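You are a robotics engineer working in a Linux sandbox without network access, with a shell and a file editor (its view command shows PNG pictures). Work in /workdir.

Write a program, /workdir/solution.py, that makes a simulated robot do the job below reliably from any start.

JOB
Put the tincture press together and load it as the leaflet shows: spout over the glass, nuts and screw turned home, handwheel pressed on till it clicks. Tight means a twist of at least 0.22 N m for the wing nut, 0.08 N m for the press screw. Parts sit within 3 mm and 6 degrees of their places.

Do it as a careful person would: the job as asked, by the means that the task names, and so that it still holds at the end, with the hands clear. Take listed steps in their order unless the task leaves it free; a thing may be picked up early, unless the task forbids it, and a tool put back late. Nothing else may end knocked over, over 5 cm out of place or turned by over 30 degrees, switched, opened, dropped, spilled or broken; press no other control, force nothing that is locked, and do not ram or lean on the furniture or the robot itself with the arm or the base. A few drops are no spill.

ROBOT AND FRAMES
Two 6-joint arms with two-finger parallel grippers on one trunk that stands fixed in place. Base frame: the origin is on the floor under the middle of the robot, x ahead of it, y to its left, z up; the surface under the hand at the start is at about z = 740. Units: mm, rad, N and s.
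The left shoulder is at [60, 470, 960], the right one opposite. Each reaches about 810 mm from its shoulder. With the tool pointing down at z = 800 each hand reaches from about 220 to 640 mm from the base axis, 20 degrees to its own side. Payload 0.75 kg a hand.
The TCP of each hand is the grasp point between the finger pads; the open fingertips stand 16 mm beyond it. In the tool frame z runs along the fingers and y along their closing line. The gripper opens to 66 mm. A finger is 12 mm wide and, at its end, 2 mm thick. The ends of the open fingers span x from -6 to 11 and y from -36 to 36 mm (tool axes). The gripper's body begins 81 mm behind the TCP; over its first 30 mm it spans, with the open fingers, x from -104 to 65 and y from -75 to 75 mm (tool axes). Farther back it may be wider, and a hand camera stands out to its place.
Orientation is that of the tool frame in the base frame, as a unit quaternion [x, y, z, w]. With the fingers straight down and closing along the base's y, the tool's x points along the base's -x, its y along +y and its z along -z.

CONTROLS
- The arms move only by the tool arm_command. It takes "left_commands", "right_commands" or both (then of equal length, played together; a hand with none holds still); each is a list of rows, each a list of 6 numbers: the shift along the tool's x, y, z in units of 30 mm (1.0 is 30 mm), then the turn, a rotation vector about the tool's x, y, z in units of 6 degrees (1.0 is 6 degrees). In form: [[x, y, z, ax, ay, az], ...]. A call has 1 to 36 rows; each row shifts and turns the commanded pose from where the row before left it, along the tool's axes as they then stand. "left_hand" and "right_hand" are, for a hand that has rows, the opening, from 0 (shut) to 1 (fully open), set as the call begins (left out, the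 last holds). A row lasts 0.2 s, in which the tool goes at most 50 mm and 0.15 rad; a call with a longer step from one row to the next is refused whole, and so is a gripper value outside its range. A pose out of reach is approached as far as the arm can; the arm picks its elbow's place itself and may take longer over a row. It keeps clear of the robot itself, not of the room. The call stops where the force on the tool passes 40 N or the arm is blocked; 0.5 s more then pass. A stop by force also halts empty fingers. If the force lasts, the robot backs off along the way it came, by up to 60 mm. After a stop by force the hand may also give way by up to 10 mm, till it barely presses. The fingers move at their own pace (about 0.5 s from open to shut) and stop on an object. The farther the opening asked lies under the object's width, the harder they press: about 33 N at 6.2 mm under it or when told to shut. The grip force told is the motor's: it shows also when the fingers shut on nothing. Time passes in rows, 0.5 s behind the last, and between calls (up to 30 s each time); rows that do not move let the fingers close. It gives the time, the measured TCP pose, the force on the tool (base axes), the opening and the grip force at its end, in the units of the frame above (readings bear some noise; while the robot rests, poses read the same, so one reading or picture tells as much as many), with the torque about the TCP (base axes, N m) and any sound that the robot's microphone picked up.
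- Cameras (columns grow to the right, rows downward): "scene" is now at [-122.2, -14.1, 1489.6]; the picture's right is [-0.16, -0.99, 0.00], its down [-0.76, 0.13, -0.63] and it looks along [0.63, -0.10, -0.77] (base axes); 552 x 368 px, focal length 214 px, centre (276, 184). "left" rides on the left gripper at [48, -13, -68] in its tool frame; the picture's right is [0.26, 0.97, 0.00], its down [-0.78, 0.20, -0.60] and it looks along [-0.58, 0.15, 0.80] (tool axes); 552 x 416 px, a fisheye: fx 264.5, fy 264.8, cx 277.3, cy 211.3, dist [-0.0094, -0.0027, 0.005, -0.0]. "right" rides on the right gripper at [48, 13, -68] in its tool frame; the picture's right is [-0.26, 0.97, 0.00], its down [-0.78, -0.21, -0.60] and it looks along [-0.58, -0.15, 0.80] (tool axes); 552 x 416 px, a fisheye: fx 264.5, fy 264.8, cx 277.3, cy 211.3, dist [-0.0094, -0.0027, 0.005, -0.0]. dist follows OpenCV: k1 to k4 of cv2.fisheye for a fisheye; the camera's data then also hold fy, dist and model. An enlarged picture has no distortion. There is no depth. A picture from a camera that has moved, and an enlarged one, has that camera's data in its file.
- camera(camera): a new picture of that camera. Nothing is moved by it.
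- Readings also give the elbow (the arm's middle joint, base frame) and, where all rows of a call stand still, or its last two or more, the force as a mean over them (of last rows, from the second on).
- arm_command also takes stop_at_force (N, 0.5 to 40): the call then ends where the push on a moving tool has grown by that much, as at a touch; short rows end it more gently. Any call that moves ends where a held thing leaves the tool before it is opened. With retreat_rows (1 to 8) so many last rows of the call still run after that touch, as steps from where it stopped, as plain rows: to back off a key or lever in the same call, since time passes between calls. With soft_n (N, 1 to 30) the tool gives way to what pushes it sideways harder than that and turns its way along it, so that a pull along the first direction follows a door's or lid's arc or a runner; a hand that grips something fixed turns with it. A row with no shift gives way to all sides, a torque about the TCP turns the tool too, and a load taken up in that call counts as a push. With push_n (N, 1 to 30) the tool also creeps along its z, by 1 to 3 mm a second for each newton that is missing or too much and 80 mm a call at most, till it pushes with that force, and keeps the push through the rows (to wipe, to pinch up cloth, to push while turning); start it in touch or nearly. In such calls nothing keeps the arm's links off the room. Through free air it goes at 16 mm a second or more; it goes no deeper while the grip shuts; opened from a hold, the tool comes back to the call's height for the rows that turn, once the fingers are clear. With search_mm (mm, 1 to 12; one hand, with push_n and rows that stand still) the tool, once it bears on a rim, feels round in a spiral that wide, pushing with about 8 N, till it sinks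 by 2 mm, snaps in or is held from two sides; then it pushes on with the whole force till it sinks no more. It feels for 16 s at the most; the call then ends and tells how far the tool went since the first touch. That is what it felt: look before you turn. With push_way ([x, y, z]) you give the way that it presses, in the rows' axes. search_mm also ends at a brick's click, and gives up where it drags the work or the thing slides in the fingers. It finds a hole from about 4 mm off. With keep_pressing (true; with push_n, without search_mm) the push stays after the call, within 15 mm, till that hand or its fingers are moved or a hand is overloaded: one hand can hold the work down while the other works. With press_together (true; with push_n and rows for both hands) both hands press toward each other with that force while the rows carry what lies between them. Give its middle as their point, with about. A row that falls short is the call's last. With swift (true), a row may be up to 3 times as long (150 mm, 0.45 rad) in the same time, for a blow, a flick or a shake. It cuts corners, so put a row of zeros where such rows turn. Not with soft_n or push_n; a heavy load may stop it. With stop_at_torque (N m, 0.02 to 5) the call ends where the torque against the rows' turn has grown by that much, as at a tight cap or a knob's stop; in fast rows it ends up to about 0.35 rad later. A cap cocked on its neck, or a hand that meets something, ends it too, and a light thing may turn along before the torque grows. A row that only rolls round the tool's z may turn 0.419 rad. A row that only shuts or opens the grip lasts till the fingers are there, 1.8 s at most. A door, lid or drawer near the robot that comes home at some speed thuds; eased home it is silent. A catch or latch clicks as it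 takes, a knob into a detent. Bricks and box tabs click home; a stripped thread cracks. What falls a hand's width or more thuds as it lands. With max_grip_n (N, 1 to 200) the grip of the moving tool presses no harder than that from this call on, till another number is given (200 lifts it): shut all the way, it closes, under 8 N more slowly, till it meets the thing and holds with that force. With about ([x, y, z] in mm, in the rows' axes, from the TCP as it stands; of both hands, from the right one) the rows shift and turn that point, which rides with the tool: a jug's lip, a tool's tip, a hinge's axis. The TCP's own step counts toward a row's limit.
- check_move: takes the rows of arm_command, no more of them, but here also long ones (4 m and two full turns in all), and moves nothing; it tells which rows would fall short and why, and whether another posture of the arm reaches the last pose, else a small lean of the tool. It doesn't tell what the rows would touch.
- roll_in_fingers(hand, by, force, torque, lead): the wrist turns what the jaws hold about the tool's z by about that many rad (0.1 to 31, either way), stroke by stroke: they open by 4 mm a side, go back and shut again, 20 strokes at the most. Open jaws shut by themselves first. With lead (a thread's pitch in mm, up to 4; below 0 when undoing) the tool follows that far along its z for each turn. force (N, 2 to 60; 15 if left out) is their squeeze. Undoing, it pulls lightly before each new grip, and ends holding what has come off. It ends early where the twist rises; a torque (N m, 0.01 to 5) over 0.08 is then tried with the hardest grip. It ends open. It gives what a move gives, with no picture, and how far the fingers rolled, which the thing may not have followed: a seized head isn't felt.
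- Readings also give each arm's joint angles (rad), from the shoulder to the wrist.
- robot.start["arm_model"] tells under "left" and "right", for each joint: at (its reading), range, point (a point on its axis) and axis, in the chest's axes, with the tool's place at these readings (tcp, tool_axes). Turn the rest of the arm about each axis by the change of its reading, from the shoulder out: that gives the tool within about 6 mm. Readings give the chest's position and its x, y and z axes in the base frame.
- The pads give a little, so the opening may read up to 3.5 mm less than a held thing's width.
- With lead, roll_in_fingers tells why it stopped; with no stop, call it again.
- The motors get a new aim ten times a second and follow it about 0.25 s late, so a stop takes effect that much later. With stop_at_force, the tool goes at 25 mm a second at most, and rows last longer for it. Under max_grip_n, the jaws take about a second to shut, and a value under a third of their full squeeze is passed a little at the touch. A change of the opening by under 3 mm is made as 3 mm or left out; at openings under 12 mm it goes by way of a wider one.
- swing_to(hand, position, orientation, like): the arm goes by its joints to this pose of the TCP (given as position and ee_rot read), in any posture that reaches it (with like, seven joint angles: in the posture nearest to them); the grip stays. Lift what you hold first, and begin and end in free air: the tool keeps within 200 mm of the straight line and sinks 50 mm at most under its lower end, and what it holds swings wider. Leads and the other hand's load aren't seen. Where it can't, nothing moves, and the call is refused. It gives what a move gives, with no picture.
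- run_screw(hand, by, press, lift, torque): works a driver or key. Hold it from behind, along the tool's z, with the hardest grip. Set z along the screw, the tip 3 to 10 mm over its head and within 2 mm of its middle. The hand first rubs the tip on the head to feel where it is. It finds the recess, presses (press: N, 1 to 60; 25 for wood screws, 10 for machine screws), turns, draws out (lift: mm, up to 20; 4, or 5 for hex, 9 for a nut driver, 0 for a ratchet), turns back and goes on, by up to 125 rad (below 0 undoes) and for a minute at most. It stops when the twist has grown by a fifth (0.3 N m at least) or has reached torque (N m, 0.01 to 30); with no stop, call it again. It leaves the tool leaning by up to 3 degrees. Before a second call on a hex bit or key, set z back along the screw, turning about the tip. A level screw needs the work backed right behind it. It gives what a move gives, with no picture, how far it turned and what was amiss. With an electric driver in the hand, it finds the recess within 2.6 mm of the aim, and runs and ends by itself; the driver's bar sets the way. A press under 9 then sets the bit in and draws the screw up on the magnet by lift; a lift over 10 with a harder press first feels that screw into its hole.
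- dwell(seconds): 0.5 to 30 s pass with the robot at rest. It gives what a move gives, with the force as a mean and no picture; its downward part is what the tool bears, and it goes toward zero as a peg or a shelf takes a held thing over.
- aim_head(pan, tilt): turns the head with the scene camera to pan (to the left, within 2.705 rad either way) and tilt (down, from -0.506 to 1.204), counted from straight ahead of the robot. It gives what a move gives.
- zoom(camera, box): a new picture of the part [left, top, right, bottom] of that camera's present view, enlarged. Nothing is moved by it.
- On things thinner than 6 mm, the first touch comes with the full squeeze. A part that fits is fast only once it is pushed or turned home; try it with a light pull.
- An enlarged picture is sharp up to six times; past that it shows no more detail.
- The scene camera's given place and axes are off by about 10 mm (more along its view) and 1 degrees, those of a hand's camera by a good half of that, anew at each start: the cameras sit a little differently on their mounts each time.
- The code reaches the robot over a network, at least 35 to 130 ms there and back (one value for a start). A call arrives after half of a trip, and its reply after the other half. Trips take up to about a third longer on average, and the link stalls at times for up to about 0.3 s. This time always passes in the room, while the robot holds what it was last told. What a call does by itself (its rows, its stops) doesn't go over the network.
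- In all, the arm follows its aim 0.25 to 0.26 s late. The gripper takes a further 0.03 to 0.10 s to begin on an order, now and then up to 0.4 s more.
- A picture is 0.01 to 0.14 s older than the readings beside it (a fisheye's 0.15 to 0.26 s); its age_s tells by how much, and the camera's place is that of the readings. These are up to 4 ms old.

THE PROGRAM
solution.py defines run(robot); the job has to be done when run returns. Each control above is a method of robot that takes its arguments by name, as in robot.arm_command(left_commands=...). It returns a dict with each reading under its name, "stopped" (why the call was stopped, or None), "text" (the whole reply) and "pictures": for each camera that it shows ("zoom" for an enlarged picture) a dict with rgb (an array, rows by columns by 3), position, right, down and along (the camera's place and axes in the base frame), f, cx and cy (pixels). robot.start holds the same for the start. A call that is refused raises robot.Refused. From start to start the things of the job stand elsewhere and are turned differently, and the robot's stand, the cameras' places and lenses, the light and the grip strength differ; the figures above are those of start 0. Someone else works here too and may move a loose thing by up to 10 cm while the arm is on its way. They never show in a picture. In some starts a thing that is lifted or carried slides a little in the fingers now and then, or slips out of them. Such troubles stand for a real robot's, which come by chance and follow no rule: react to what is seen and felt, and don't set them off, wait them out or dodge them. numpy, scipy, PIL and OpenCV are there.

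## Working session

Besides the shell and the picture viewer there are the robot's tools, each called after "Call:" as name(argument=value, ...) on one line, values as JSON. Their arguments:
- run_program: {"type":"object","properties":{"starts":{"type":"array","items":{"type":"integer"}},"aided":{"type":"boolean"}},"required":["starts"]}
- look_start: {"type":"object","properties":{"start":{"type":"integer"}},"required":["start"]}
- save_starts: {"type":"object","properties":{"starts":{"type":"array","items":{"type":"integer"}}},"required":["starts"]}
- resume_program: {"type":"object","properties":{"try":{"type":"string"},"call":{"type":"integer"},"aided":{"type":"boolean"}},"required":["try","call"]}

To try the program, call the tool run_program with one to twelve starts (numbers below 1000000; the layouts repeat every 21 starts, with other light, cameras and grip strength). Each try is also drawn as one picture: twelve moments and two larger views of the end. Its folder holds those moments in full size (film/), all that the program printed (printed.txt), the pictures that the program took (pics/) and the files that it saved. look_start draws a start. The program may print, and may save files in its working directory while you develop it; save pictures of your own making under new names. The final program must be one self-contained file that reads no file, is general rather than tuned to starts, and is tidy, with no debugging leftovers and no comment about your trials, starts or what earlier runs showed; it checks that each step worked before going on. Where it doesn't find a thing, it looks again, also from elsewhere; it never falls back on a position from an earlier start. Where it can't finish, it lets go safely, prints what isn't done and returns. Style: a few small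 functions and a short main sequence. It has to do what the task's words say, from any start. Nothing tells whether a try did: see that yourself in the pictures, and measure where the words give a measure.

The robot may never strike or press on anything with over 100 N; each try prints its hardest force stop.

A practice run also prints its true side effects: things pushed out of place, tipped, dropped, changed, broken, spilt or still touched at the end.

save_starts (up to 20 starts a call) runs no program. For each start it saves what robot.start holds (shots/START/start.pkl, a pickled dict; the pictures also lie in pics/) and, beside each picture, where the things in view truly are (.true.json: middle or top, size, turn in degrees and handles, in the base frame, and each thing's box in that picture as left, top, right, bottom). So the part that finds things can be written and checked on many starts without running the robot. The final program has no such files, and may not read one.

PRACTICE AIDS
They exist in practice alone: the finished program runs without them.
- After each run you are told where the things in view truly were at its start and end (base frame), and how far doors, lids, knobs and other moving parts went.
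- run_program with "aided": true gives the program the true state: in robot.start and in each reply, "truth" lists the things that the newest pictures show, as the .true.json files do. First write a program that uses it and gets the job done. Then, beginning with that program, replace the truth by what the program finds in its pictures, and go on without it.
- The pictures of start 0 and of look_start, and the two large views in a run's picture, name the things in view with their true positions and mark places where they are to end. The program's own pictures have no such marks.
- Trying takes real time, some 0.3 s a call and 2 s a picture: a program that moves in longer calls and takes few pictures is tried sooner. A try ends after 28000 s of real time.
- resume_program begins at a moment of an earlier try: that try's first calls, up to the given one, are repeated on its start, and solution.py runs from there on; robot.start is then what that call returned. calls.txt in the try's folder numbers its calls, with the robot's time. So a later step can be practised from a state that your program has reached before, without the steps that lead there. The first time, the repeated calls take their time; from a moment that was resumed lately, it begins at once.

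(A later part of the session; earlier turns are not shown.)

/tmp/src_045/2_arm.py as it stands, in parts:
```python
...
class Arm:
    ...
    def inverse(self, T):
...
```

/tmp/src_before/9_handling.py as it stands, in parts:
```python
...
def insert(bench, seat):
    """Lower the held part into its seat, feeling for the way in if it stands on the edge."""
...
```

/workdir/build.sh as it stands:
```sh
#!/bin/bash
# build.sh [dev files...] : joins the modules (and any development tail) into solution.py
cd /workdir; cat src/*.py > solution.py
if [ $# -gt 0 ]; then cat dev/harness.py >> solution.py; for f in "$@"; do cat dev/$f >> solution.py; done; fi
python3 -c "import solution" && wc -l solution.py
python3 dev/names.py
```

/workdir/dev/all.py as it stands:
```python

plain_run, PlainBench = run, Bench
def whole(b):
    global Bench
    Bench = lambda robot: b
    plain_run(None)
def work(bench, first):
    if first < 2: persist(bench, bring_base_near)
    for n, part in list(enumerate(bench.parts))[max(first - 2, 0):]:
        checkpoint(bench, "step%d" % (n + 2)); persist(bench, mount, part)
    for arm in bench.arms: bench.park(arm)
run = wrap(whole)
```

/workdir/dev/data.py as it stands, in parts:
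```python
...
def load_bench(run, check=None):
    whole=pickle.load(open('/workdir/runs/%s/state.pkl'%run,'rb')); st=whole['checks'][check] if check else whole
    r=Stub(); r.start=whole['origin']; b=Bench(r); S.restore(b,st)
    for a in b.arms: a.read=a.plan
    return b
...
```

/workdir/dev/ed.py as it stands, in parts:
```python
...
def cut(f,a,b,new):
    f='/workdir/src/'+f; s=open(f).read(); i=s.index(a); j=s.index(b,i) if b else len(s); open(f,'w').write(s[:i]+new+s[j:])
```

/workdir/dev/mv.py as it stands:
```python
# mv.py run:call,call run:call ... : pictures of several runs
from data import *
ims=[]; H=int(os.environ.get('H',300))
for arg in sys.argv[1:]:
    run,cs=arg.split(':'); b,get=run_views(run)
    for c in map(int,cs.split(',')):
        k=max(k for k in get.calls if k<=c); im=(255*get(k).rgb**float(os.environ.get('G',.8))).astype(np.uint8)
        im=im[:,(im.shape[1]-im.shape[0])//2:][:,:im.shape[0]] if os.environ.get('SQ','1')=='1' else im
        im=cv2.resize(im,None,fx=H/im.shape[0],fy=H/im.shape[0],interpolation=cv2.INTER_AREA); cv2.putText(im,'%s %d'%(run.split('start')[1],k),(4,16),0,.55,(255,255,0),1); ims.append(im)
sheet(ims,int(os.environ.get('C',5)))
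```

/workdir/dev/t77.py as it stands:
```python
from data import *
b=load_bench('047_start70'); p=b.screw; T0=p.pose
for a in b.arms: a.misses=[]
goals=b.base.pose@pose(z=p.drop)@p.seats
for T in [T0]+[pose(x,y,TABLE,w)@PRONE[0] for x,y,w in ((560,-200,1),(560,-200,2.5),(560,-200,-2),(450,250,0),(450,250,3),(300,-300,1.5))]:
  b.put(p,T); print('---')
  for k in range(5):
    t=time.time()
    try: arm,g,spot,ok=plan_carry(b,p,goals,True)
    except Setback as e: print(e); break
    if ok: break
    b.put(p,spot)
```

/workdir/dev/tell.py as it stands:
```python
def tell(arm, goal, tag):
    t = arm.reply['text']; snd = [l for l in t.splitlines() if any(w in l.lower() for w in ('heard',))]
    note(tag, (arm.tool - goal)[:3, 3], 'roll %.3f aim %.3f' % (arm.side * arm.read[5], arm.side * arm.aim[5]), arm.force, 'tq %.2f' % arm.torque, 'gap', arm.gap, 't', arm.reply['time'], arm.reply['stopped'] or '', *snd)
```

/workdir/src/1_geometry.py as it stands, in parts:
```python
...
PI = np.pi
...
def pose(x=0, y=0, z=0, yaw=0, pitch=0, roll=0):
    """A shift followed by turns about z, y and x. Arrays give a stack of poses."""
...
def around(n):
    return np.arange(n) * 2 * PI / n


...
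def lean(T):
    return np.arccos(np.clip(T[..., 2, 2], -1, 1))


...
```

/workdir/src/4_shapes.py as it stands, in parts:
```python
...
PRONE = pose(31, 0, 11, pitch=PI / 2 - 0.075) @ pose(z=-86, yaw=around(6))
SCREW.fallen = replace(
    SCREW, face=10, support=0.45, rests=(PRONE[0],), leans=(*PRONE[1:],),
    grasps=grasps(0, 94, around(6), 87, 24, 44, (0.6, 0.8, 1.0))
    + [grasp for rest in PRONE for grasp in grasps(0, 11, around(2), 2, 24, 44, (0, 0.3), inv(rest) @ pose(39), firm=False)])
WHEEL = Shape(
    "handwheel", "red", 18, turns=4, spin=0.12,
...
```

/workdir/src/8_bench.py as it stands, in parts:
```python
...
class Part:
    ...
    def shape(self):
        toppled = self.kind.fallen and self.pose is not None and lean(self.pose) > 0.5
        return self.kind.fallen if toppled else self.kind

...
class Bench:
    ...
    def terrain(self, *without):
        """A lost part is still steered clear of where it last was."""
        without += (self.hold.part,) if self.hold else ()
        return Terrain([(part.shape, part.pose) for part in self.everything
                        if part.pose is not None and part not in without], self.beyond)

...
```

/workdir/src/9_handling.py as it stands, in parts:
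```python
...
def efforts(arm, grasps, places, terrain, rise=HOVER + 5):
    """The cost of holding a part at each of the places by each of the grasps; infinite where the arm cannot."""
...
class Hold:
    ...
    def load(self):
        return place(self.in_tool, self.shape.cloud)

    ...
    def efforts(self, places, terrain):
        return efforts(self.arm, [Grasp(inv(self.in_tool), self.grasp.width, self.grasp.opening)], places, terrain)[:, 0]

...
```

```bash
cd /workdir && python3 - <<'E'
import sys; sys.path.insert(0,'dev')
from ed import *
cut('4_shapes.py','SCREW.fallen = replace','WHEEL = Shape','''SCREW.fallen = replace(
    SCREW, face=10, support=0.45, rests=(PRONE[0],), leans=(*PRONE[1:],),
    grasps=grasps(0, 94, around(6), 87, 24, 44, (0.6, 0.8, 1.0))
    + [grasp for rest in PRONE for grasp in grasps(0, 11, around(2), 2, 24, 44, frame=inv(rest) @ pose(39), firm=False)])
''')
E
cd dev; python3 t77.py | head -5; python3 - <<'E'
from data import *
b=load_bench('047_start70'); p=b.screw
for a in b.arms: a.misses=[]
t=b.terrain(p)
for a in b.arms:
    c=efforts(a,p.shape.grasps,p.pose[None],t)[0]; print(np.sort(c)[:5])
    tools=p.pose@np.array([g.tool for g in p.shape.grasps]); q=a.inverse(tools); ok=(PI-lean(tools)<.95)&(abs(tools[:,2,1])<.1)
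    if a.name=='right': print(np.c_[q[ok],PI-lean(tools[ok]),c[ok]])
E
```

```text
---
no hand can take the press screw there
---
plan press screw right [ 530.4 -246.1]  [515.  -98.  744.6] cost 14+12+69 tilt 0.20
plan press screw right [515. -98.] goal [340.8 -41.2 891.2] cost 34+10+0 tilt 0.70
[inf inf inf inf inf]
[inf inf inf inf inf]
[[ 0.23  1.27  0.47  0.38  1.72  0.87  0.5    inf]
 [ 0.19  1.3   0.47  0.52  1.83  0.86  0.7    inf]
 [ 0.16  1.34  0.47  0.66  1.95  0.86  0.9    inf]
 [ 0.17  1.34  0.47  0.66  1.95 -2.27  0.9    inf]
 [ 0.2   1.3   0.47  0.52  1.84 -2.27  0.7    inf]
 [ 0.23  1.27  0.47  0.38  1.72 -2.26  0.5    inf]
 [ 0.55  1.34  0.47 -0.83  1.14  1.5   0.8    inf]
 [ 0.5   1.3   0.47 -0.6   1.18  1.34  0.6    inf]
 [ 0.45  1.26  0.47 -0.38  1.24  1.2   0.4    inf]
 [ 0.4   1.25  0.47 -0.18  1.32  1.08  0.2    inf]
 [ 0.34  1.24  0.47 -0.    1.43  1.    0.     inf]
 [ 0.29  1.25  0.47  0.16  1.54  0.93  0.2    inf]
 [ 0.25  1.27  0.47  0.31  1.66  0.89  0.4    inf]
 [ 0.21  1.29  0.47  0.45  1.77  0.86  0.6    inf]
 [ 0.18  1.33  0.47  0.59  1.89  0.86  0.8    inf]
 [ 0.18  1.32  0.47  0.59  1.89 -2.27  0.8    inf]
 [ 0.21  1.29  0.47  0.46  1.78 -2.27  0.6    inf]
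 [ 0.25  1.26  0.47  0.31  1.66 -2.25  0.4    inf]
 [ 0.3   1.25  0.47  0.16  1.54 -2.2   0.2    inf]
 [ 0.35  1.24  0.47 -0.    1.43 -2.14  0.     inf]
 [ 0.4   1.25  0.47 -0.18  1.32 -2.05  0.2    inf]
 [ 0.46  1.27  0.47 -0.38  1.24 -1.93  0.4    inf]
 [ 0.51  1.3   0.47 -0.6   1.18 -1.79  0.6    inf]
 [ 0.56  1.35  0.47 -0.83  1.14 -1.63  0.8    inf]]
```

```bash
cd /workdir && ./build.sh note.py tell.py all.py && rm -rf /tmp/src_048 && cp -r src /tmp/src_048 && cd dev && (timeout 280 python3 t27.py 11 > /tmp/o1 2>&1 & timeout 280 python3 t27.py 15 > /tmp/o2 2>&1; wait); cut -c1-200 /tmp/o1 /tmp/o2; python3 - <<'E'
import pickle
for s in (11,15):
    for l in pickle.load(open('/tmp/plan%d.pkl'%s,'rb'))[3]:
        if 'nut' in l: print(s,l[:140])
E
```

```text
2014 solution.py
11 ok [] 48+9s aside 4 carries 11 slides 1 [] ["slide 156 ('r', '44+10', [-216.0, -83.0]) [ 379. -113.] turn 71 short -40"]
15 ok [] 40+6s aside 6 carries 11 slides 1 [] ["slide 233 ('r', '57+17', [-311.0, -128.0]) [ 338. -138.] turn 93 short -34"]
11 plan wing nut right [ 400. -339.] goal [ 406. -336.  744.] cost 13+24+1 tilt 0.45
11 plan wing nut right [ 314. -320.] goal [ 350. -284.  744.] cost 14+26+2 tilt 0.30
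11 plan wing nut right [ 406. -336.] goal [ 431. -174.  939.] cost 0+1+0 tilt 0.00
11 plan wing nut right [ 350. -284.] goal [ 300. -100.  939.] cost 1+1+0 tilt 0.00
15 plan wing nut right [277. -69.]  [274. -76. 742.] cost 17+18+30 tilt 0.65
15 plan wing nut right [274. -76.] goal [ 434. -442.  742.] cost 1+4+2 tilt 0.00
15 plan wing nut right [ 298. -153.] goal [ 328. -400.  744.] cost 17+27+8 tilt 0.30
15 plan wing nut right [ 434. -442.] goal [ 260. -120.  939.] cost 0+1+0 tilt 0.00
15 plan wing nut right [ 328. -400.] goal [ 409. -103.  939.] cost 4+3+0 tilt 0.20
```

Call:
run_program(starts=[211,213,216,220,221,224,225,227,228,229])

```text
start 211: the program ran to its end; ended at 3086 s after 1198 calls; force stops 1, the hardest at 44 N; side effects: none; picture: runs/048_start211/film.png
truly, at the start (base frame, mm): tincture press base middle [414.0, 46.0, 844.0], turned 14.0 degrees; dram glass middle [250.0, 37.0, 762.0], turned 69.0 degrees; spouted drip pan middle [472.0, 264.0, 749.0], turned 76.0 degrees; grooved drain disc middle [254.0, 373.0, 745.0], turned 108.0 degrees; perforated sleeve middle [469.0, 432.0, 772.0], turned -27.0 degrees; muslin herb bundle middle [236.0, 159.0, 760.0], turned -46.0 degrees; black press plate middle [233.0, -46.0, 757.0], turned 90.0 degrees; green crossbar middle [416.0, -110.0, 751.0], turned -3.0 degrees; wing nut middle [422.0, -377.0, 748.0], turned -97.0 degrees; wing nut middle [356.0, -332.0, 748.0], turned -26.0 degrees; press screw middle [441.0, -221.0, 803.0], turned -105.0 degrees; red handwheel middle [263.0, -190.0, 750.0], turned 160.0 degrees; press screw holder middle [441.0, -221.0, 760.0], turned -105.0 degrees; tincture press leaflet middle [693.0, 343.0, 873.0], turned -90.0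 degrees
truly, at the end (base frame, mm): tincture press base middle [332.0, 69.0, 844.0], turned 49.0 degrees; dram glass middle [376.0, 32.0, 770.0], turned -131.0 degrees; spouted drip pan middle [325.0, 75.0, 805.0], turned 51.0 degrees; grooved drain disc middle [311.0, 86.0, 805.0], turned 22.0 degrees; perforated sleeve middle [310.0, 87.0, 832.0], turned 37.0 degrees; black press plate middle [309.0, 87.0, 867.0], turned 144.0 degrees; green crossbar middle [311.0, 86.0, 920.0], turned 49.0 degrees; wing nut middle [361.0, 143.0, 942.0], turned -99.0 degrees; wing nut middle [263.0, 29.0, 942.0], turned -25.0 degrees; press screw middle [311.0, 86.0, 933.0], turned -141.0 degrees; red handwheel middle [250.0, -193.0, 750.0], turned 107.0 degrees; press screw holder middle [439.0, -222.0, 760.0], turned -105.0 degrees
TypeError: unsupported operand type(s) for -: 'NoneType' and 'float'
real 3397 12 setbacks 465 MB

start 213: the program ran to its end; ended at 2883 s after 1143 calls; force stops 1, the hardest at 46 N; side effects: none; picture: runs/048_start213/film.png
truly, at the start (base frame, mm): tincture press base middle [475.0, 36.0, 844.0], turned 133.0 degrees; dram glass middle [247.0, 43.0, 762.0], turned -98.0 degrees; spouted drip pan middle [429.0, 298.0, 749.0], turned -68.0 degrees; grooved drain disc middle [269.0, 328.0, 745.0], turned 70.0 degrees; perforated sleeve middle [299.0, 442.0, 772.0], turned 163.0 degrees; muslin herb bundle middle [247.0, 203.0, 760.0], turned -180.0 degrees; black press plate middle [468.0, -311.0, 757.0], turned 82.0 degrees; green crossbar middle [289.0, -197.0, 751.0], turned 55.0 degrees; wing nut middle [194.0, -68.0, 748.0], turned -166.0 degrees; wing nut middle [258.0, -23.0, 748.0], turned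 40.0 degrees; press screw middle [418.0, -181.0, 803.0], turned -105.0 degrees; red handwheel middle [509.0, -179.0, 750.0], turned 115.0 degrees; press screw holder middle [418.0, -181.0, 760.0], turned -105.0 degrees
truly, at the end (base frame, mm): tincture press base middle [314.0, 50.0, 844.0], turned 89.0 degrees; dram glass middle [372.0, 49.0, 770.0], turned 97.0 degrees; spouted drip pan middle [305.0, 52.0, 805.0], turned 89.0 degrees; grooved drain disc middle [287.0, 53.0, 805.0], turned 83.0 degrees; perforated sleeve middle [287.0, 52.0, 832.0], turned 150.0 degrees; muslin herb bundle middle [287.0, 54.0, 830.0], turned 149.0 degrees; black press plate middle [287.0, 52.0, 867.0], turned -82.0 degrees; green crossbar middle [288.0, 50.0, 926.0], turned -91.0 degrees; wing nut middle [289.0, 126.0, 942.0], turned 164.0 degrees; wing nut middle [286.0, -24.0, 942.0], turned -120.0 degrees; press screw middle [288.0, 50.0, 934.0], turned 164.0 degrees; red handwheel middle [288.0, 50.0, 990.0], turned 74.0 degrees
real 3234 10 setbacks 728 MB

start 216: the program ran to its end; ended at 2559 s after 982 calls; force stops 0; side effects: press bar is still touched; picture: runs/048_start216/film.png
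truly, at the start (base frame, mm): tincture press base middle [516.0, 40.0, 844.0], turned -93.0 degrees; dram glass middle [267.0, 266.0, 762.0], turned -172.0 degrees; spouted drip pan middle [299.0, 113.0, 749.0], turned -96.0 degrees; grooved drain disc middle [531.0, 258.0, 745.0], turned 154.0 degrees; perforated sleeve middle [465.0, 472.0, 772.0], turned 39.0 degrees; muslin herb bundle middle [244.0, 432.0, 760.0], turned 99.0 degrees; black press plate middle [293.0, -83.0, 757.0], turned 113.0 degrees; green crossbar middle [570.0, -203.0, 751.0], turned 86.0 degrees; wing nut middle [222.0, 205.0, 748.0], turned -31.0 degrees; wing nut middle [205.0, -255.0, 748.0], turned -87.0 degrees; press screw middle [452.0, -149.0, 803.0], turned -86.0 degrees; red handwheel middle [413.0, -249.0, 750.0], turned 129.0 degrees; press screw holder middle [452.0, -149.0, 760.0], turned -86.0 degrees
truly, at the end (base frame, mm): tincture press base middle [321.0, 62.0, 844.0], turned -9.0 degrees; dram glass middle [312.0, 4.0, 770.0], turned -60.0 degrees; spouted drip pan middle [321.0, 69.0, 805.0], turned -10.0 degrees; perforated sleeve middle [326.0, 86.0, 832.0], turned 78.0 degrees; black press plate middle [326.0, 85.0, 867.0], turned -90.0 degrees; green crossbar middle [235.0, 254.0, 797.0], turned -167.0 degrees; wing nut middle [322.0, 317.0, 751.0], turned 8.0 degrees; wing nut middle [518.0, 355.0, 751.0], turned 120.0 degrees; press screw middle [452.0, -149.0, 803.0], turned -86.0 degrees; red handwheel middle [413.0, -249.0, 750.0], turned 129.0 degrees
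Stopped: no hand can take the crossbar there. Not mounted: crossbar, wing nut, wing nut, press screw, handwheel
real 2835 18 setbacks 737 MB

start 220: the program ran to its end; ended at 1330 s after 512 calls; force stops 1, the hardest at 44 N; side effects: none; picture: runs/048_start220/film.png
truly, at the start (base frame, mm): tincture press base middle [489.0, -14.0, 844.0], turned -79.0 degrees; dram glass middle [259.0, 175.0, 762.0], turned 113.0 degrees; spouted drip pan middle [447.0, 472.0, 749.0], turned 95.0 degrees; grooved drain disc middle [392.0, 245.0, 745.0], turned 122.0 degrees; perforated sleeve middle [519.0, 196.0, 772.0], turned -51.0 degrees; muslin herb bundle middle [338.0, 117.0, 760.0], turned -4.0 degrees; black press plate middle [218.0, -175.0, 757.0], turned 22.0 degrees; green crossbar middle [399.0, -349.0, 751.0], turned 71.0 degrees; wing nut middle [342.0, 20.0, 748.0], turned 52.0 degrees; wing nut middle [358.0, -203.0, 748.0], turned -104.0 degrees; press screw middle [598.0, -225.0, 803.0], turned -57.0 degrees; red handwheel middle [211.0, -20.0, 750.0], turned 164.0 degrees; press screw holder middle [598.0, -225.0, 760.0], turned -57.0 degrees
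truly, at the end (base frame, mm): tincture press base middle [395.0, -204.0, 844.0], turned -115.0 degrees; dram glass middle [342.0, -179.0, 770.0], turned -18.0 degrees; spouted drip pan middle [401.0, -208.0, 805.0], turned -115.0 degrees; grooved drain disc middle [417.0, -215.0, 805.0], turned -84.0 degrees; perforated sleeve middle [417.0, -214.0, 832.0], turned 67.0 degrees; muslin herb bundle middle [418.0, -215.0, 830.0], turned -120.0 degrees; black press plate middle [418.0, -215.0, 867.0], turned -69.0 degrees; green crossbar middle [306.0, -285.0, 755.0], turned -25.0 degrees; wing nut middle [259.0, -338.0, 751.0], turned -28.0 degrees; wing nut middle [406.0, -334.0, 748.0], turned -16.0 degrees; press screw middle [598.0, -225.0, 803.0], turned -57.0 degrees; red handwheel middle [211.0, -20.0, 750.0], turned 164.0 degrees
Stopped: no hand can take the crossbar there. Not mounted: crossbar, wing nut, wing nut, press screw, handwheel
real 2274 12 setbacks 522 MB

start 221: the program ran to its end; ended at 3641 s after 1513 calls; force stops 1, the hardest at 43 N; side effects: none; picture: runs/048_start221/film.png
truly, at the start (base frame, mm): tincture press base middle [529.0, -96.0, 844.0], turned 80.0 degrees; dram glass middle [343.0, 129.0, 762.0], turned -110.0 degrees; spouted drip pan middle [566.0, 111.0, 749.0], turned -87.0 degrees; grooved drain disc middle [452.0, 293.0, 745.0], turned -127.0 degrees; perforated sleeve middle [434.0, 120.0, 772.0], turned -100.0 degrees; muslin herb bundle middle [233.0, -38.0, 760.0], turned 14.0 degrees; black press plate middle [494.0, -426.0, 757.0], turned 106.0 degrees; green crossbar middle [340.0, -118.0, 751.0], turned 62.0 degrees; wing nut middle [410.0, -344.0, 748.0], turned 62.0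 degrees; wing nut middle [322.0, -312.0, 748.0], turned 134.0 degrees; press screw middle [558.0, -283.0, 803.0], turned -102.0 degrees; red handwheel middle [324.0, -416.0, 750.0], turned -154.0 degrees; press screw holder middle [558.0, -283.0, 760.0], turned -102.0 degrees
truly, at the end (base frame, mm): tincture press base middle [411.0, -146.0, 844.0], turned 148.0 degrees; dram glass middle [442.0, -98.0, 770.0], turned 158.0 degrees; spouted drip pan middle [406.0, -154.0, 805.0], turned 148.0 degrees; grooved drain disc middle [396.0, -170.0, 805.0], turned 128.0 degrees; perforated sleeve middle [396.0, -170.0, 832.0], turned -43.0 degrees; black press plate middle [395.0, -170.0, 867.0], turned 75.0 degrees; green crossbar middle [397.0, -169.0, 926.0], turned -32.0 degrees; wing nut middle [334.0, -129.0, 942.0], turned -108.0 degrees; wing nut middle [461.0, -208.0, 942.0], turned -59.0 degrees; press screw middle [397.0, -169.0, 934.0], turned 149.0 degrees; red handwheel middle [397.0, -169.0, 990.0], turned 59.0 degrees; press screw holder middle [556.0, -283.0, 760.0], turned -102.0 degrees
real 3469 17 setbacks 728 MB

start 224: the program ran to its end; ended at 1429 s after 476 calls; force stops 0; side effects: none; picture: runs/048_start224/film.png
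truly, at the start (base frame, mm): tincture press base middle [447.0, 294.0, 844.0], turned -3.0 degrees; dram glass middle [274.0, 582.0, 762.0], turned 78.0 degrees; spouted drip pan middle [410.0, 493.0, 749.0], turned -85.0 degrees; grooved drain disc middle [290.0, 491.0, 745.0], turned 83.0 degrees; perforated sleeve middle [406.0, 671.0, 772.0], turned 128.0 degrees; muslin herb bundle middle [532.0, 534.0, 760.0], turned 94.0 degrees; black press plate middle [318.0, 24.0, 757.0], turned -85.0 degrees; green crossbar middle [543.0, 149.0, 751.0], turned 12.0 degrees; wing nut middle [479.0, -48.0, 748.0], turned 93.0 degrees; wing nut middle [431.0, -104.0, 748.0], turned 100.0 degrees; press screw middle [526.0, 35.0, 803.0], turned -89.0 degrees; red handwheel middle [266.0, 129.0, 750.0], turned 139.0 degrees; press screw holder middle [526.0, 35.0, 760.0], turned -89.0 degrees
truly, at the end (base frame, mm): tincture press base middle [447.0, 294.0, 844.0], turned -3.0 degrees; dram glass middle [443.0, 237.0, 770.0], turned -90.0 degrees; spouted drip pan middle [447.0, 302.0, 805.0], turned -4.0 degrees; perforated sleeve middle [448.0, 319.0, 832.0], turned -174.0 degrees; black press plate middle [447.0, 319.0, 867.0], turned 107.0 degrees; green crossbar middle [270.0, 158.0, 751.0], turned 159.0 degrees; wing nut middle [440.0, -11.0, 751.0], turned 21.0 degrees; wing nut middle [375.0, -59.0, 751.0], turned 82.0 degrees; press screw middle [526.0, 35.0, 803.0], turned -89.0 degrees; red handwheel middle [265.0, 39.0, 750.0], turned 46.0 degrees
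Stopped: no hand can take the crossbar there. Not mounted: crossbar, wing nut, wing nut, press screw, handwheel
real 2141 12 setbacks 661 MB

start 225: the program ran to its end; ended at 3262 s after 1296 calls; force stops 0; side effects: none; picture: runs/048_start225/film.png
truly, at the start (base frame, mm): tincture press base middle [548.0, -68.0, 844.0], turned -87.0 degrees; dram glass middle [318.0, 252.0, 762.0], turned 33.0 degrees; spouted drip pan middle [459.0, 175.0, 749.0], turned -17.0 degrees; grooved drain disc middle [240.0, 338.0, 745.0], turned 83.0 degrees; perforated sleeve middle [391.0, -2.0, 772.0], turned 120.0 degrees; muslin herb bundle middle [364.0, 392.0, 760.0], turned 159.0 degrees; black press plate middle [279.0, 111.0, 757.0], turned 136.0 degrees; green crossbar middle [420.0, -229.0, 751.0], turned -5.0 degrees; wing nut middle [283.0, -78.0, 748.0], turned 35.0 degrees; wing nut middle [288.0, -148.0, 748.0], turned -118.0 degrees; press screw middle [416.0, -326.0, 803.0], turned -84.0 degrees; red handwheel middle [304.0, -500.0, 750.0], turned -119.0 degrees; press screw holder middle [416.0, -326.0, 760.0], turned -84.0 degrees
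truly, at the end (base frame, mm): tincture press base middle [345.0, -128.0, 844.0], turned 7.0 degrees; dram glass middle [352.0, -185.0, 770.0], turned 158.0 degrees; spouted drip pan middle [343.0, -120.0, 805.0], turned 8.0 degrees; grooved drain disc middle [340.0, -102.0, 805.0], turned -160.0 degrees; perforated sleeve middle [340.0, -102.0, 832.0], turned 14.0 degrees; muslin herb bundle middle [338.0, -103.0, 830.0], turned 31.0 degrees; black press plate middle [339.0, -101.0, 867.0], turned 128.0 degrees; green crossbar middle [341.0, -103.0, 926.0], turned -173.0 degrees; wing nut middle [416.0, -94.0, 942.0], turned 112.0 degrees; wing nut middle [268.0, -112.0, 942.0], turned 99.0 degrees; press screw middle [341.0, -103.0, 934.0], turned 8.0 degrees; red handwheel middle [341.0, -103.0, 990.0], turned -172.0 degrees; press screw holder middle [384.0, -344.0, 760.0], turned -85.0 degrees
real 3136 7 setbacks 712 MB

start 227: the program ran to its end; ended at 4361 s after 1516 calls; force stops 0; side effects: none; picture: runs/048_start227/film.png
truly, at the start (base frame, mm): tincture press base middle [512.0, 28.0, 844.0], turned -43.0 degrees; dram glass middle [419.0, 375.0, 762.0], turned -108.0 degrees; spouted drip pan middle [582.0, 295.0, 749.0], turned 77.0 degrees; grooved drain disc middle [433.0, 225.0, 745.0], turned 151.0 degrees; perforated sleeve middle [274.0, 60.0, 772.0], turned 69.0 degrees; muslin herb bundle middle [289.0, 220.0, 760.0], turned -14.0 degrees; black press plate middle [308.0, -64.0, 757.0], turned -156.0 degrees; green crossbar middle [555.0, -178.0, 751.0], turned -4.0 degrees; wing nut middle [307.0, -233.0, 748.0], turned 133.0 degrees; wing nut middle [294.0, -147.0, 748.0], turned 72.0 degrees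; press screw middle [407.0, -190.0, 803.0], turned -107.0 degrees; red handwheel middle [323.0, -337.0, 750.0], turned 105.0 degrees; press screw holder middle [407.0, -190.0, 760.0], turned -107.0 degrees
truly, at the end (base frame, mm): tincture press base middle [340.0, 66.0, 844.0], turned -7.0 degrees; dram glass middle [333.0, 9.0, 770.0], turned -38.0 degrees; spouted drip pan middle [338.0, 74.0, 805.0], turned -15.0 degrees; perforated sleeve middle [343.0, 91.0, 832.0], turned 107.0 degrees; black press plate middle [343.0, 92.0, 867.0], turned -41.0 degrees; green crossbar middle [343.0, 92.0, 920.0], turned -7.0 degrees; wing nut middle [418.0, 83.0, 942.0], turned 116.0 degrees; wing nut middle [269.0, 100.0, 942.0], turned -8.0 degrees; press screw middle [343.0, 93.0, 933.0], turned -157.0 degrees; red handwheel middle [323.0, -337.0, 750.0], turned 105.0 degrees; press screw holder middle [405.0, -191.0, 760.0], turned -107.0 degrees
Stopped: no hand can take the press screw there. Not mounted: press screw, handwheel
real 4049 13 setbacks 729 MB

start 228: the program ran to its end; ended at 4984 s after 1684 calls; force stops 0; side effects: none; picture: runs/048_start228/film.png
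truly, at the start (base frame, mm): tincture press base middle [487.0, 47.0, 844.0], turned 92.0 degrees; dram glass middle [403.0, 426.0, 762.0], turned -176.0 degrees; spouted drip pan middle [480.0, 264.0, 749.0], turned -20.0 degrees; grooved drain disc middle [315.0, 274.0, 745.0], turned 12.0 degrees; perforated sleeve middle [307.0, 161.0, 772.0], turned -162.0 degrees; muslin herb bundle middle [253.0, 383.0, 760.0], turned -13.0 degrees; black press plate middle [273.0, -138.0, 757.0], turned -50.0 degrees; green crossbar middle [439.0, -107.0, 751.0], turned 6.0 degrees; wing nut middle [294.0, 39.0, 748.0], turned -136.0 degrees; wing nut middle [433.0, -411.0, 748.0], turned 42.0 degrees; press screw middle [519.0, -239.0, 803.0], turned -87.0 degrees; red handwheel middle [322.0, -255.0, 750.0], turned -4.0 degrees; press screw holder middle [519.0, -239.0, 760.0], turned -87.0 degrees
truly, at the end (base frame, mm): tincture press base middle [320.0, -39.0, 844.0], turned 96.0 degrees; dram glass middle [378.0, -32.0, 770.0], turned 101.0 degrees; spouted drip pan middle [312.0, -44.0, 805.0], turned 80.0 degrees; grooved drain disc middle [295.0, -41.0, 805.0], turned 135.0 degrees; perforated sleeve middle [295.0, -40.0, 832.0], turned 53.0 degrees; muslin herb bundle middle [295.0, -39.0, 830.0], turned 4.0 degrees; black press plate middle [296.0, -39.0, 867.0], turned -170.0 degrees; green crossbar middle [294.0, -41.0, 920.0], turned -84.0 degrees; wing nut middle [286.0, 33.0, 942.0], turned -97.0 degrees; wing nut middle [302.0, -116.0, 942.0], turned 142.0 degrees; press screw middle [293.0, -42.0, 933.0], turned 100.0 degrees; red handwheel middle [322.0, -255.0, 750.0], turned -4.0 degrees
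Stopped: the press screw does not come tight. Not mounted: press screw, handwheel
real 4659 12 setbacks 740 MB

start 229: the program ran to its end; ended at 2613 s after 1061 calls; force stops 2, the hardest at 45 N; side effects: none; picture: runs/048_start229/film.png
truly, at the start (base frame, mm): tincture press base middle [512.0, 3.0, 844.0], turned 105.0 degrees; dram glass middle [395.0, -157.0, 762.0], turned -101.0 degrees; spouted drip pan middle [576.0, 231.0, 749.0], turned -98.0 degrees; grooved drain disc middle [326.0, -64.0, 745.0], turned 109.0 degrees; perforated sleeve middle [402.0, 402.0, 772.0], turned 156.0 degrees; black press plate middle [318.0, -251.0, 757.0], turned 125.0 degrees; green crossbar middle [598.0, -157.0, 751.0], turned 4.0 degrees; wing nut middle [534.0, -233.0, 748.0], turned -34.0 degrees; wing nut middle [381.0, -334.0, 748.0], turned -53.0 degrees; press screw middle [421.0, -258.0, 803.0], turned -88.0 degrees; red handwheel middle [399.0, -413.0, 750.0], turned -9.0 degrees; press screw holder middle [421.0, -258.0, 760.0], turned -88.0 degrees
truly, at the end (base frame, mm): tincture press base middle [370.0, 44.0, 844.0], turned 89.0 degrees; dram glass middle [428.0, 42.0, 770.0], turned 2.0 degrees; spouted drip pan middle [361.0, 45.0, 805.0], turned 92.0 degrees; grooved drain disc middle [343.0, 44.0, 805.0], turned 4.0 degrees; perforated sleeve middle [343.0, 44.0, 832.0], turned -143.0 degrees; muslin herb bundle middle [344.0, 44.0, 830.0], turned 90.0 degrees; black press plate middle [342.0, 44.0, 867.0], turned -85.0 degrees; green crossbar middle [344.0, 45.0, 926.0], turned -91.0 degrees; wing nut middle [346.0, 120.0, 942.0], turned 119.0 degrees; wing nut middle [343.0, -30.0, 942.0], turned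 137.0 degrees; press screw middle [344.0, 45.0, 934.0], turned -151.0 degrees; red handwheel middle [344.0, 45.0, 990.0], turned -150.0 degrees; press screw holder middle [418.0, -258.0, 760.0], turned -88.0 degrees
real 2738 6 setbacks 735 MB
```

```bash
cd /workdir; for s in 211 213 216 220 221 224 225 227 228 229; do echo "== $s"; grep -E "crossbar" runs/048_start$s/notes.txt | grep -E "measure|plan|SETBACK" | head -9 | cut -c1-150; done
```

```text
== 211
63 measure crossbar right 0.97 [ -0.6   0.5  18.7 179.9  -2.   -0. ] [82.  62.3 50.9]
63 measure crossbar right 0.97 [ 0.   0.   0.5 -0.1 -0.   0. ] 
111 plan crossbar right [ 416.6 -110.5]  [ 327.4 -111.1  832. ] cost 23+17+53 tilt 0.80
114 measure crossbar right 1.00 [-0.1  1.8  2.1  0.6  0.3  0.1] 
118 measure crossbar right 0.96 [ 1.2  0.2 -0.2  0.8  0.  -0. ] 
131 measure crossbar right 0.85 [-0.4  0.8  1.7  1.3  0.2 -0.1] 
131 plan crossbar left [ 325.1 -109.4] goal [338. 298. 740.] cost 10+12+7 tilt 0.77
135 measure crossbar left 0.50 [ 1.8  0.4 -3.1  1.2  0.1  0.4] 
139 measure crossbar left 0.39 [-0.1  0.2  0.5  0.6 -0.  -0.1] 
== 213
72 measure crossbar right 0.91 [  0.5  -0.1  17.5 179.9  -0.2  -0. ] [73.5 34.8 30.8]
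72 measure crossbar right 0.96 [-0.4  0.2  2.1 -0.1 -0.   0. ] 
104 plan crossbar right [ 294.3 -196.1]  [ 296. -156.  762.] cost 9+8+110 tilt 0.00
108 measure crossbar right 1.00 [-0.1  0.6  0.2  0.   0.1  0.1] 
111 measure crossbar right 1.00 [-0.2  0.   0.5  0.   0.1 -0. ] 
126 measure crossbar right 1.00 [ 0.8  1.1  5.9  0.  -0.1  0.5] [80.7 36.7 34.5]
126 plan crossbar right [ 298.4 -154.4]  [ 321.9 -136.3  832. ] cost 19+17+50 tilt 0.80
128 measure crossbar right 0.98 [-0.3 -1.1  0.6 -0.   0.1 -0.1] 
131 measure crossbar right 0.98 [ 0.6  0.2 -0.1  0.  -0.   0. ] 
== 216
66 measure crossbar right 0.68 [-1.6  1.3  0.1  0.1 -0.   0.4] [66.2 40.2 34.4]
66 measure crossbar right 0.68 [ 0.   0.1 -0.   0.2 -0.   0. ] 
120 plan crossbar right [ 572.5 -201.4]  [364.   8. 740.] cost 3+2+25 tilt 0.20
124 measure crossbar right 0.82 [ 0.8 -1.   1.2 -0.4 -0.1 -0.1] 
127 measure crossbar right 0.84 [-0.5  0.5 -0.9  0.4  0.3  0. ] 
141 measure crossbar right 1.00 [  1.4   0.4  17.2 180.   -0.1  -0. ] [83.3 67.8 56. ]
141 plan crossbar left [363.4   9.7]  [324.  18. 762.] cost 8+8+106 tilt 0.00
145 measure crossbar left 0.98 [ 0.7 -0.6  2.3  0.4  0.1 -0.4] 
149 measure crossbar left 0.95 [-0.4 -0.2  0.5 -0.  -0.1  0. ] 
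== 220
72 measure crossbar right 0.97 [  0.   -0.4  18.5 179.9   4.7   0. ] [77.5 63.  36.2]
72 measure crossbar right 0.95 [ 0.2 -0.   1.3 -0.1  0.   0. ] 
133 plan crossbar right [ 402.4 -351.9]  [ 279.3 -121.4  832. ] cost 27+17+144 tilt 0.80
136 measure crossbar right 1.00 [ 1.   0.7  1.3  0.9  0.2 -0. ] 
139 measure crossbar right 0.98 [ 0.   0.3 -0.  -0.   0.   0. ] 
152 measure crossbar right 0.94 [ 0.5  2.2  1.   2.4 -0.2 -0.3] 
152 plan crossbar left [ 279.1 -118. ] goal [362. 282. 740.] cost 10+10+100 tilt 0.78
156 measure crossbar left 0.54 [-1.7 -0.8 -3.8 -0.4  0.1 -0. ] 
156 SETBACK the crossbar is not where it was 
== 221
58 measure crossbar right 0.97 [ -1.5   0.5  19.  179.9   1.   -0. ] [73.2 65.7 50.8]
58 measure crossbar right 0.97 [ 0.1 -0.   0.4 -0.2 -0.  -0. ] 
70 plan crossbar right [ 336.8 -119. ]  [ 354. -230.  762.] cost 9+8+161 tilt 0.01
73 measure crossbar right 0.98 [ 0.8 -0.   4.1  0.1 -0.3  0.1] 
78 measure crossbar right 0.98 [ 1.5  0.3  0.4  0.  -0.3  0. ] 
80 measure crossbar right 0.98 [ 0.6  0.1 -0.2 -0.  -0.3  0.1] 
92 measure crossbar right 1.00 [-1.2 -2.   6.3  0.  -0.2 -0.1] [64.9 45.9 32.1]
92 plan crossbar right [ 353.3 -232.5]  [ 341.6 -183.3  832. ] cost 18+17+106 tilt 0.80
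94 measure crossbar right 0.97 [-0.2  0.3  0.6 -0.   0.1 -0. ] 
== 224
58 measure crossbar left 0.96 [ -0.2  -0.6  21.3 179.9  -1.   -0. ] [73.4 61.1 52.7]
58 measure crossbar left 0.96 [ 0.1 -0.   0.2 -0.1 -0.   0. ] 
89 plan crossbar left [538.  149.4]  [394.9 152.  832. ] cost 21+17+50 tilt 0.80
93 measure crossbar left 1.00 [-0.9 -0.1  5.8  0.2  0.1 -0.1] 
97 measure crossbar left 0.95 [ 0.3 -0.3 -0.5 -0.1 -0.  -0.1] 
109 measure crossbar left 0.69 [-0.1  0.3 -0.3  0.7  0.   0.4] 
109 plan crossbar left [395.5 152.5] goal [470. 138. 740.] cost 10+14+3 tilt 0.77
112 measure crossbar left 0.58 [ 1.7 -1.7 -0.3 -0.7 -0.3 -0.5] 
115 measure crossbar left 0.57 [-0.6  0.2 -0.2  0.2  0.3  0. ] 
== 225
74 measure crossbar right 0.95 [   3.6    0.9   20.5 -179.7   -3.8    0. ] [74.6 69.5 63.4]
74 measure crossbar right 0.95 [-0.1  0.   0.7  0.3  0.  -0. ] 
257 plan crossbar right [ 418.4 -232.4]  [392. -18. 762.] cost 12+9+109 tilt 0.01
261 measure crossbar right 0.97 [-1.6  0.5  3.7  0.4  0.1 -0. ] 
265 measure crossbar right 0.93 [ 1.5  0.2  1.2 -0.6  0.   0.1] 
268 measure crossbar right 0.98 [ 0.4 -0.1  0.2 -0.5  0.1 -0.1] 
282 measure crossbar right 0.98 [ 0.2  1.9  5.5 -0.5  0.1 -0.5] [92.4 62.9 56.9]
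282 plan crossbar left [389.4 -17.9]  [387.1 -96.  832. ] cost 19+18+49 tilt 0.80
286 measure crossbar left 0.66 [ 1.2 -1.7 -0.4  0.3 -0.6 -0.1] 
== 227
62 measure crossbar right 0.91 [  2.4   1.4  17.2 179.9  -2.5   0.1] [75.  35.8 34.4]
62 measure crossbar right 0.96 [-0.2  0.1  0.9 -0.1  0.  -0. ] 
429 plan crossbar right [ 553.8 -173.3]  [ 544. -178.  762.] cost 11+10+105 tilt 0.20
432 measure crossbar right 1.00 [ 1.1  0.4  0.1  0.  -0.1  0.1] 
435 measure crossbar right 0.98 [-0.3 -0.2  0.3  0.  -0.1  0. ] 
448 measure crossbar right 0.98 [ 2.6 -0.2  5.8 -0.   0.1  0.1] [89.3 40.  34.9]
448 plan crossbar right [ 541.8 -180.1]  [277.9 -61.2 832. ] cost 18+17+45 tilt 0.80
450 measure crossbar right 1.00 [-1.6  0.4  1.4  0.  -0.1 -0. ] 
453 measure crossbar right 0.95 [ 0.9 -0.4 -0.5  0.  -0.  -0. ] 
== 228
60 measure crossbar right 0.99 [ -0.8   0.6  20.4 179.9   1.8  -0. ] [71.3 61.1 52.8]
60 measure crossbar right 0.97 [ 0.  -0.   0.2 -0.1 -0.   0. ] 
98 plan crossbar right [ 439.2 -103.5]  [ 360. -116.  762.] cost 16+10+109 tilt 0.20
101 measure crossbar right 1.00 [ 2.7 -0.1  2.7 -0.5  0.1  0.1] 
104 measure crossbar right 0.97 [-0.6  0.2  0.9 -0.5  0.  -0. ] 
118 measure crossbar right 0.99 [ 2.2  1.7  4.9 -0.2  0.1 -0.7] [75.9 67.9 53.8]
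118 plan crossbar right [ 358.  -113.6]  [ 351.  -110.2  832. ] cost 18+17+49 tilt 0.80
120 measure crossbar right 0.96 [-0.4 -0.   1.6  0.5  0.   0.1] 
124 measure crossbar right 0.95 [ 0.8  0.6  0.4  0.  -0.2 -0.1] 
== 229
57 measure crossbar right 0.98 [   1.    -0.1   19.4 -180.     3.     0. ] [72.  37.9 19. ]
57 measure crossbar right 0.98 [ 0.  -0.   0.4  0.  -0.  -0. ] 
411 plan crossbar right [ 597. -152.]  [ 570. -136.  762.] cost 13+13+106 tilt 0.40
415 measure crossbar right 0.99 [-0.7  1.   4.1  0.   0.1  0.1] 
418 measure crossbar right 0.97 [ 0.5  0.4 -0.  -0.1 -0.  -0. ] 
431 measure crossbar right 1.00 [-1.8  1.6  5.7 -0.5 -0.1  0.1] [82.4 69.2 60. ]
431 plan crossbar right [ 567.6 -137.2]  [ 316.  -129.9  832. ] cost 19+20+46 tilt 0.80
433 measure crossbar right 1.00 [-1.  -1.2  1.   0.7  0.2 -0.2] 
436 measure crossbar right 0.93 [-0.5  0.4  0.4  0.   0.1  0. ] 
```

```bash
cd /workdir/dev; SQ=0 H=260 C=5 python3 mv.py 048_start211:63,114 048_start213:72,126 048_start216:141 045_start76:612,634,673 040_start58:157,164
```

```text
(no output)
```

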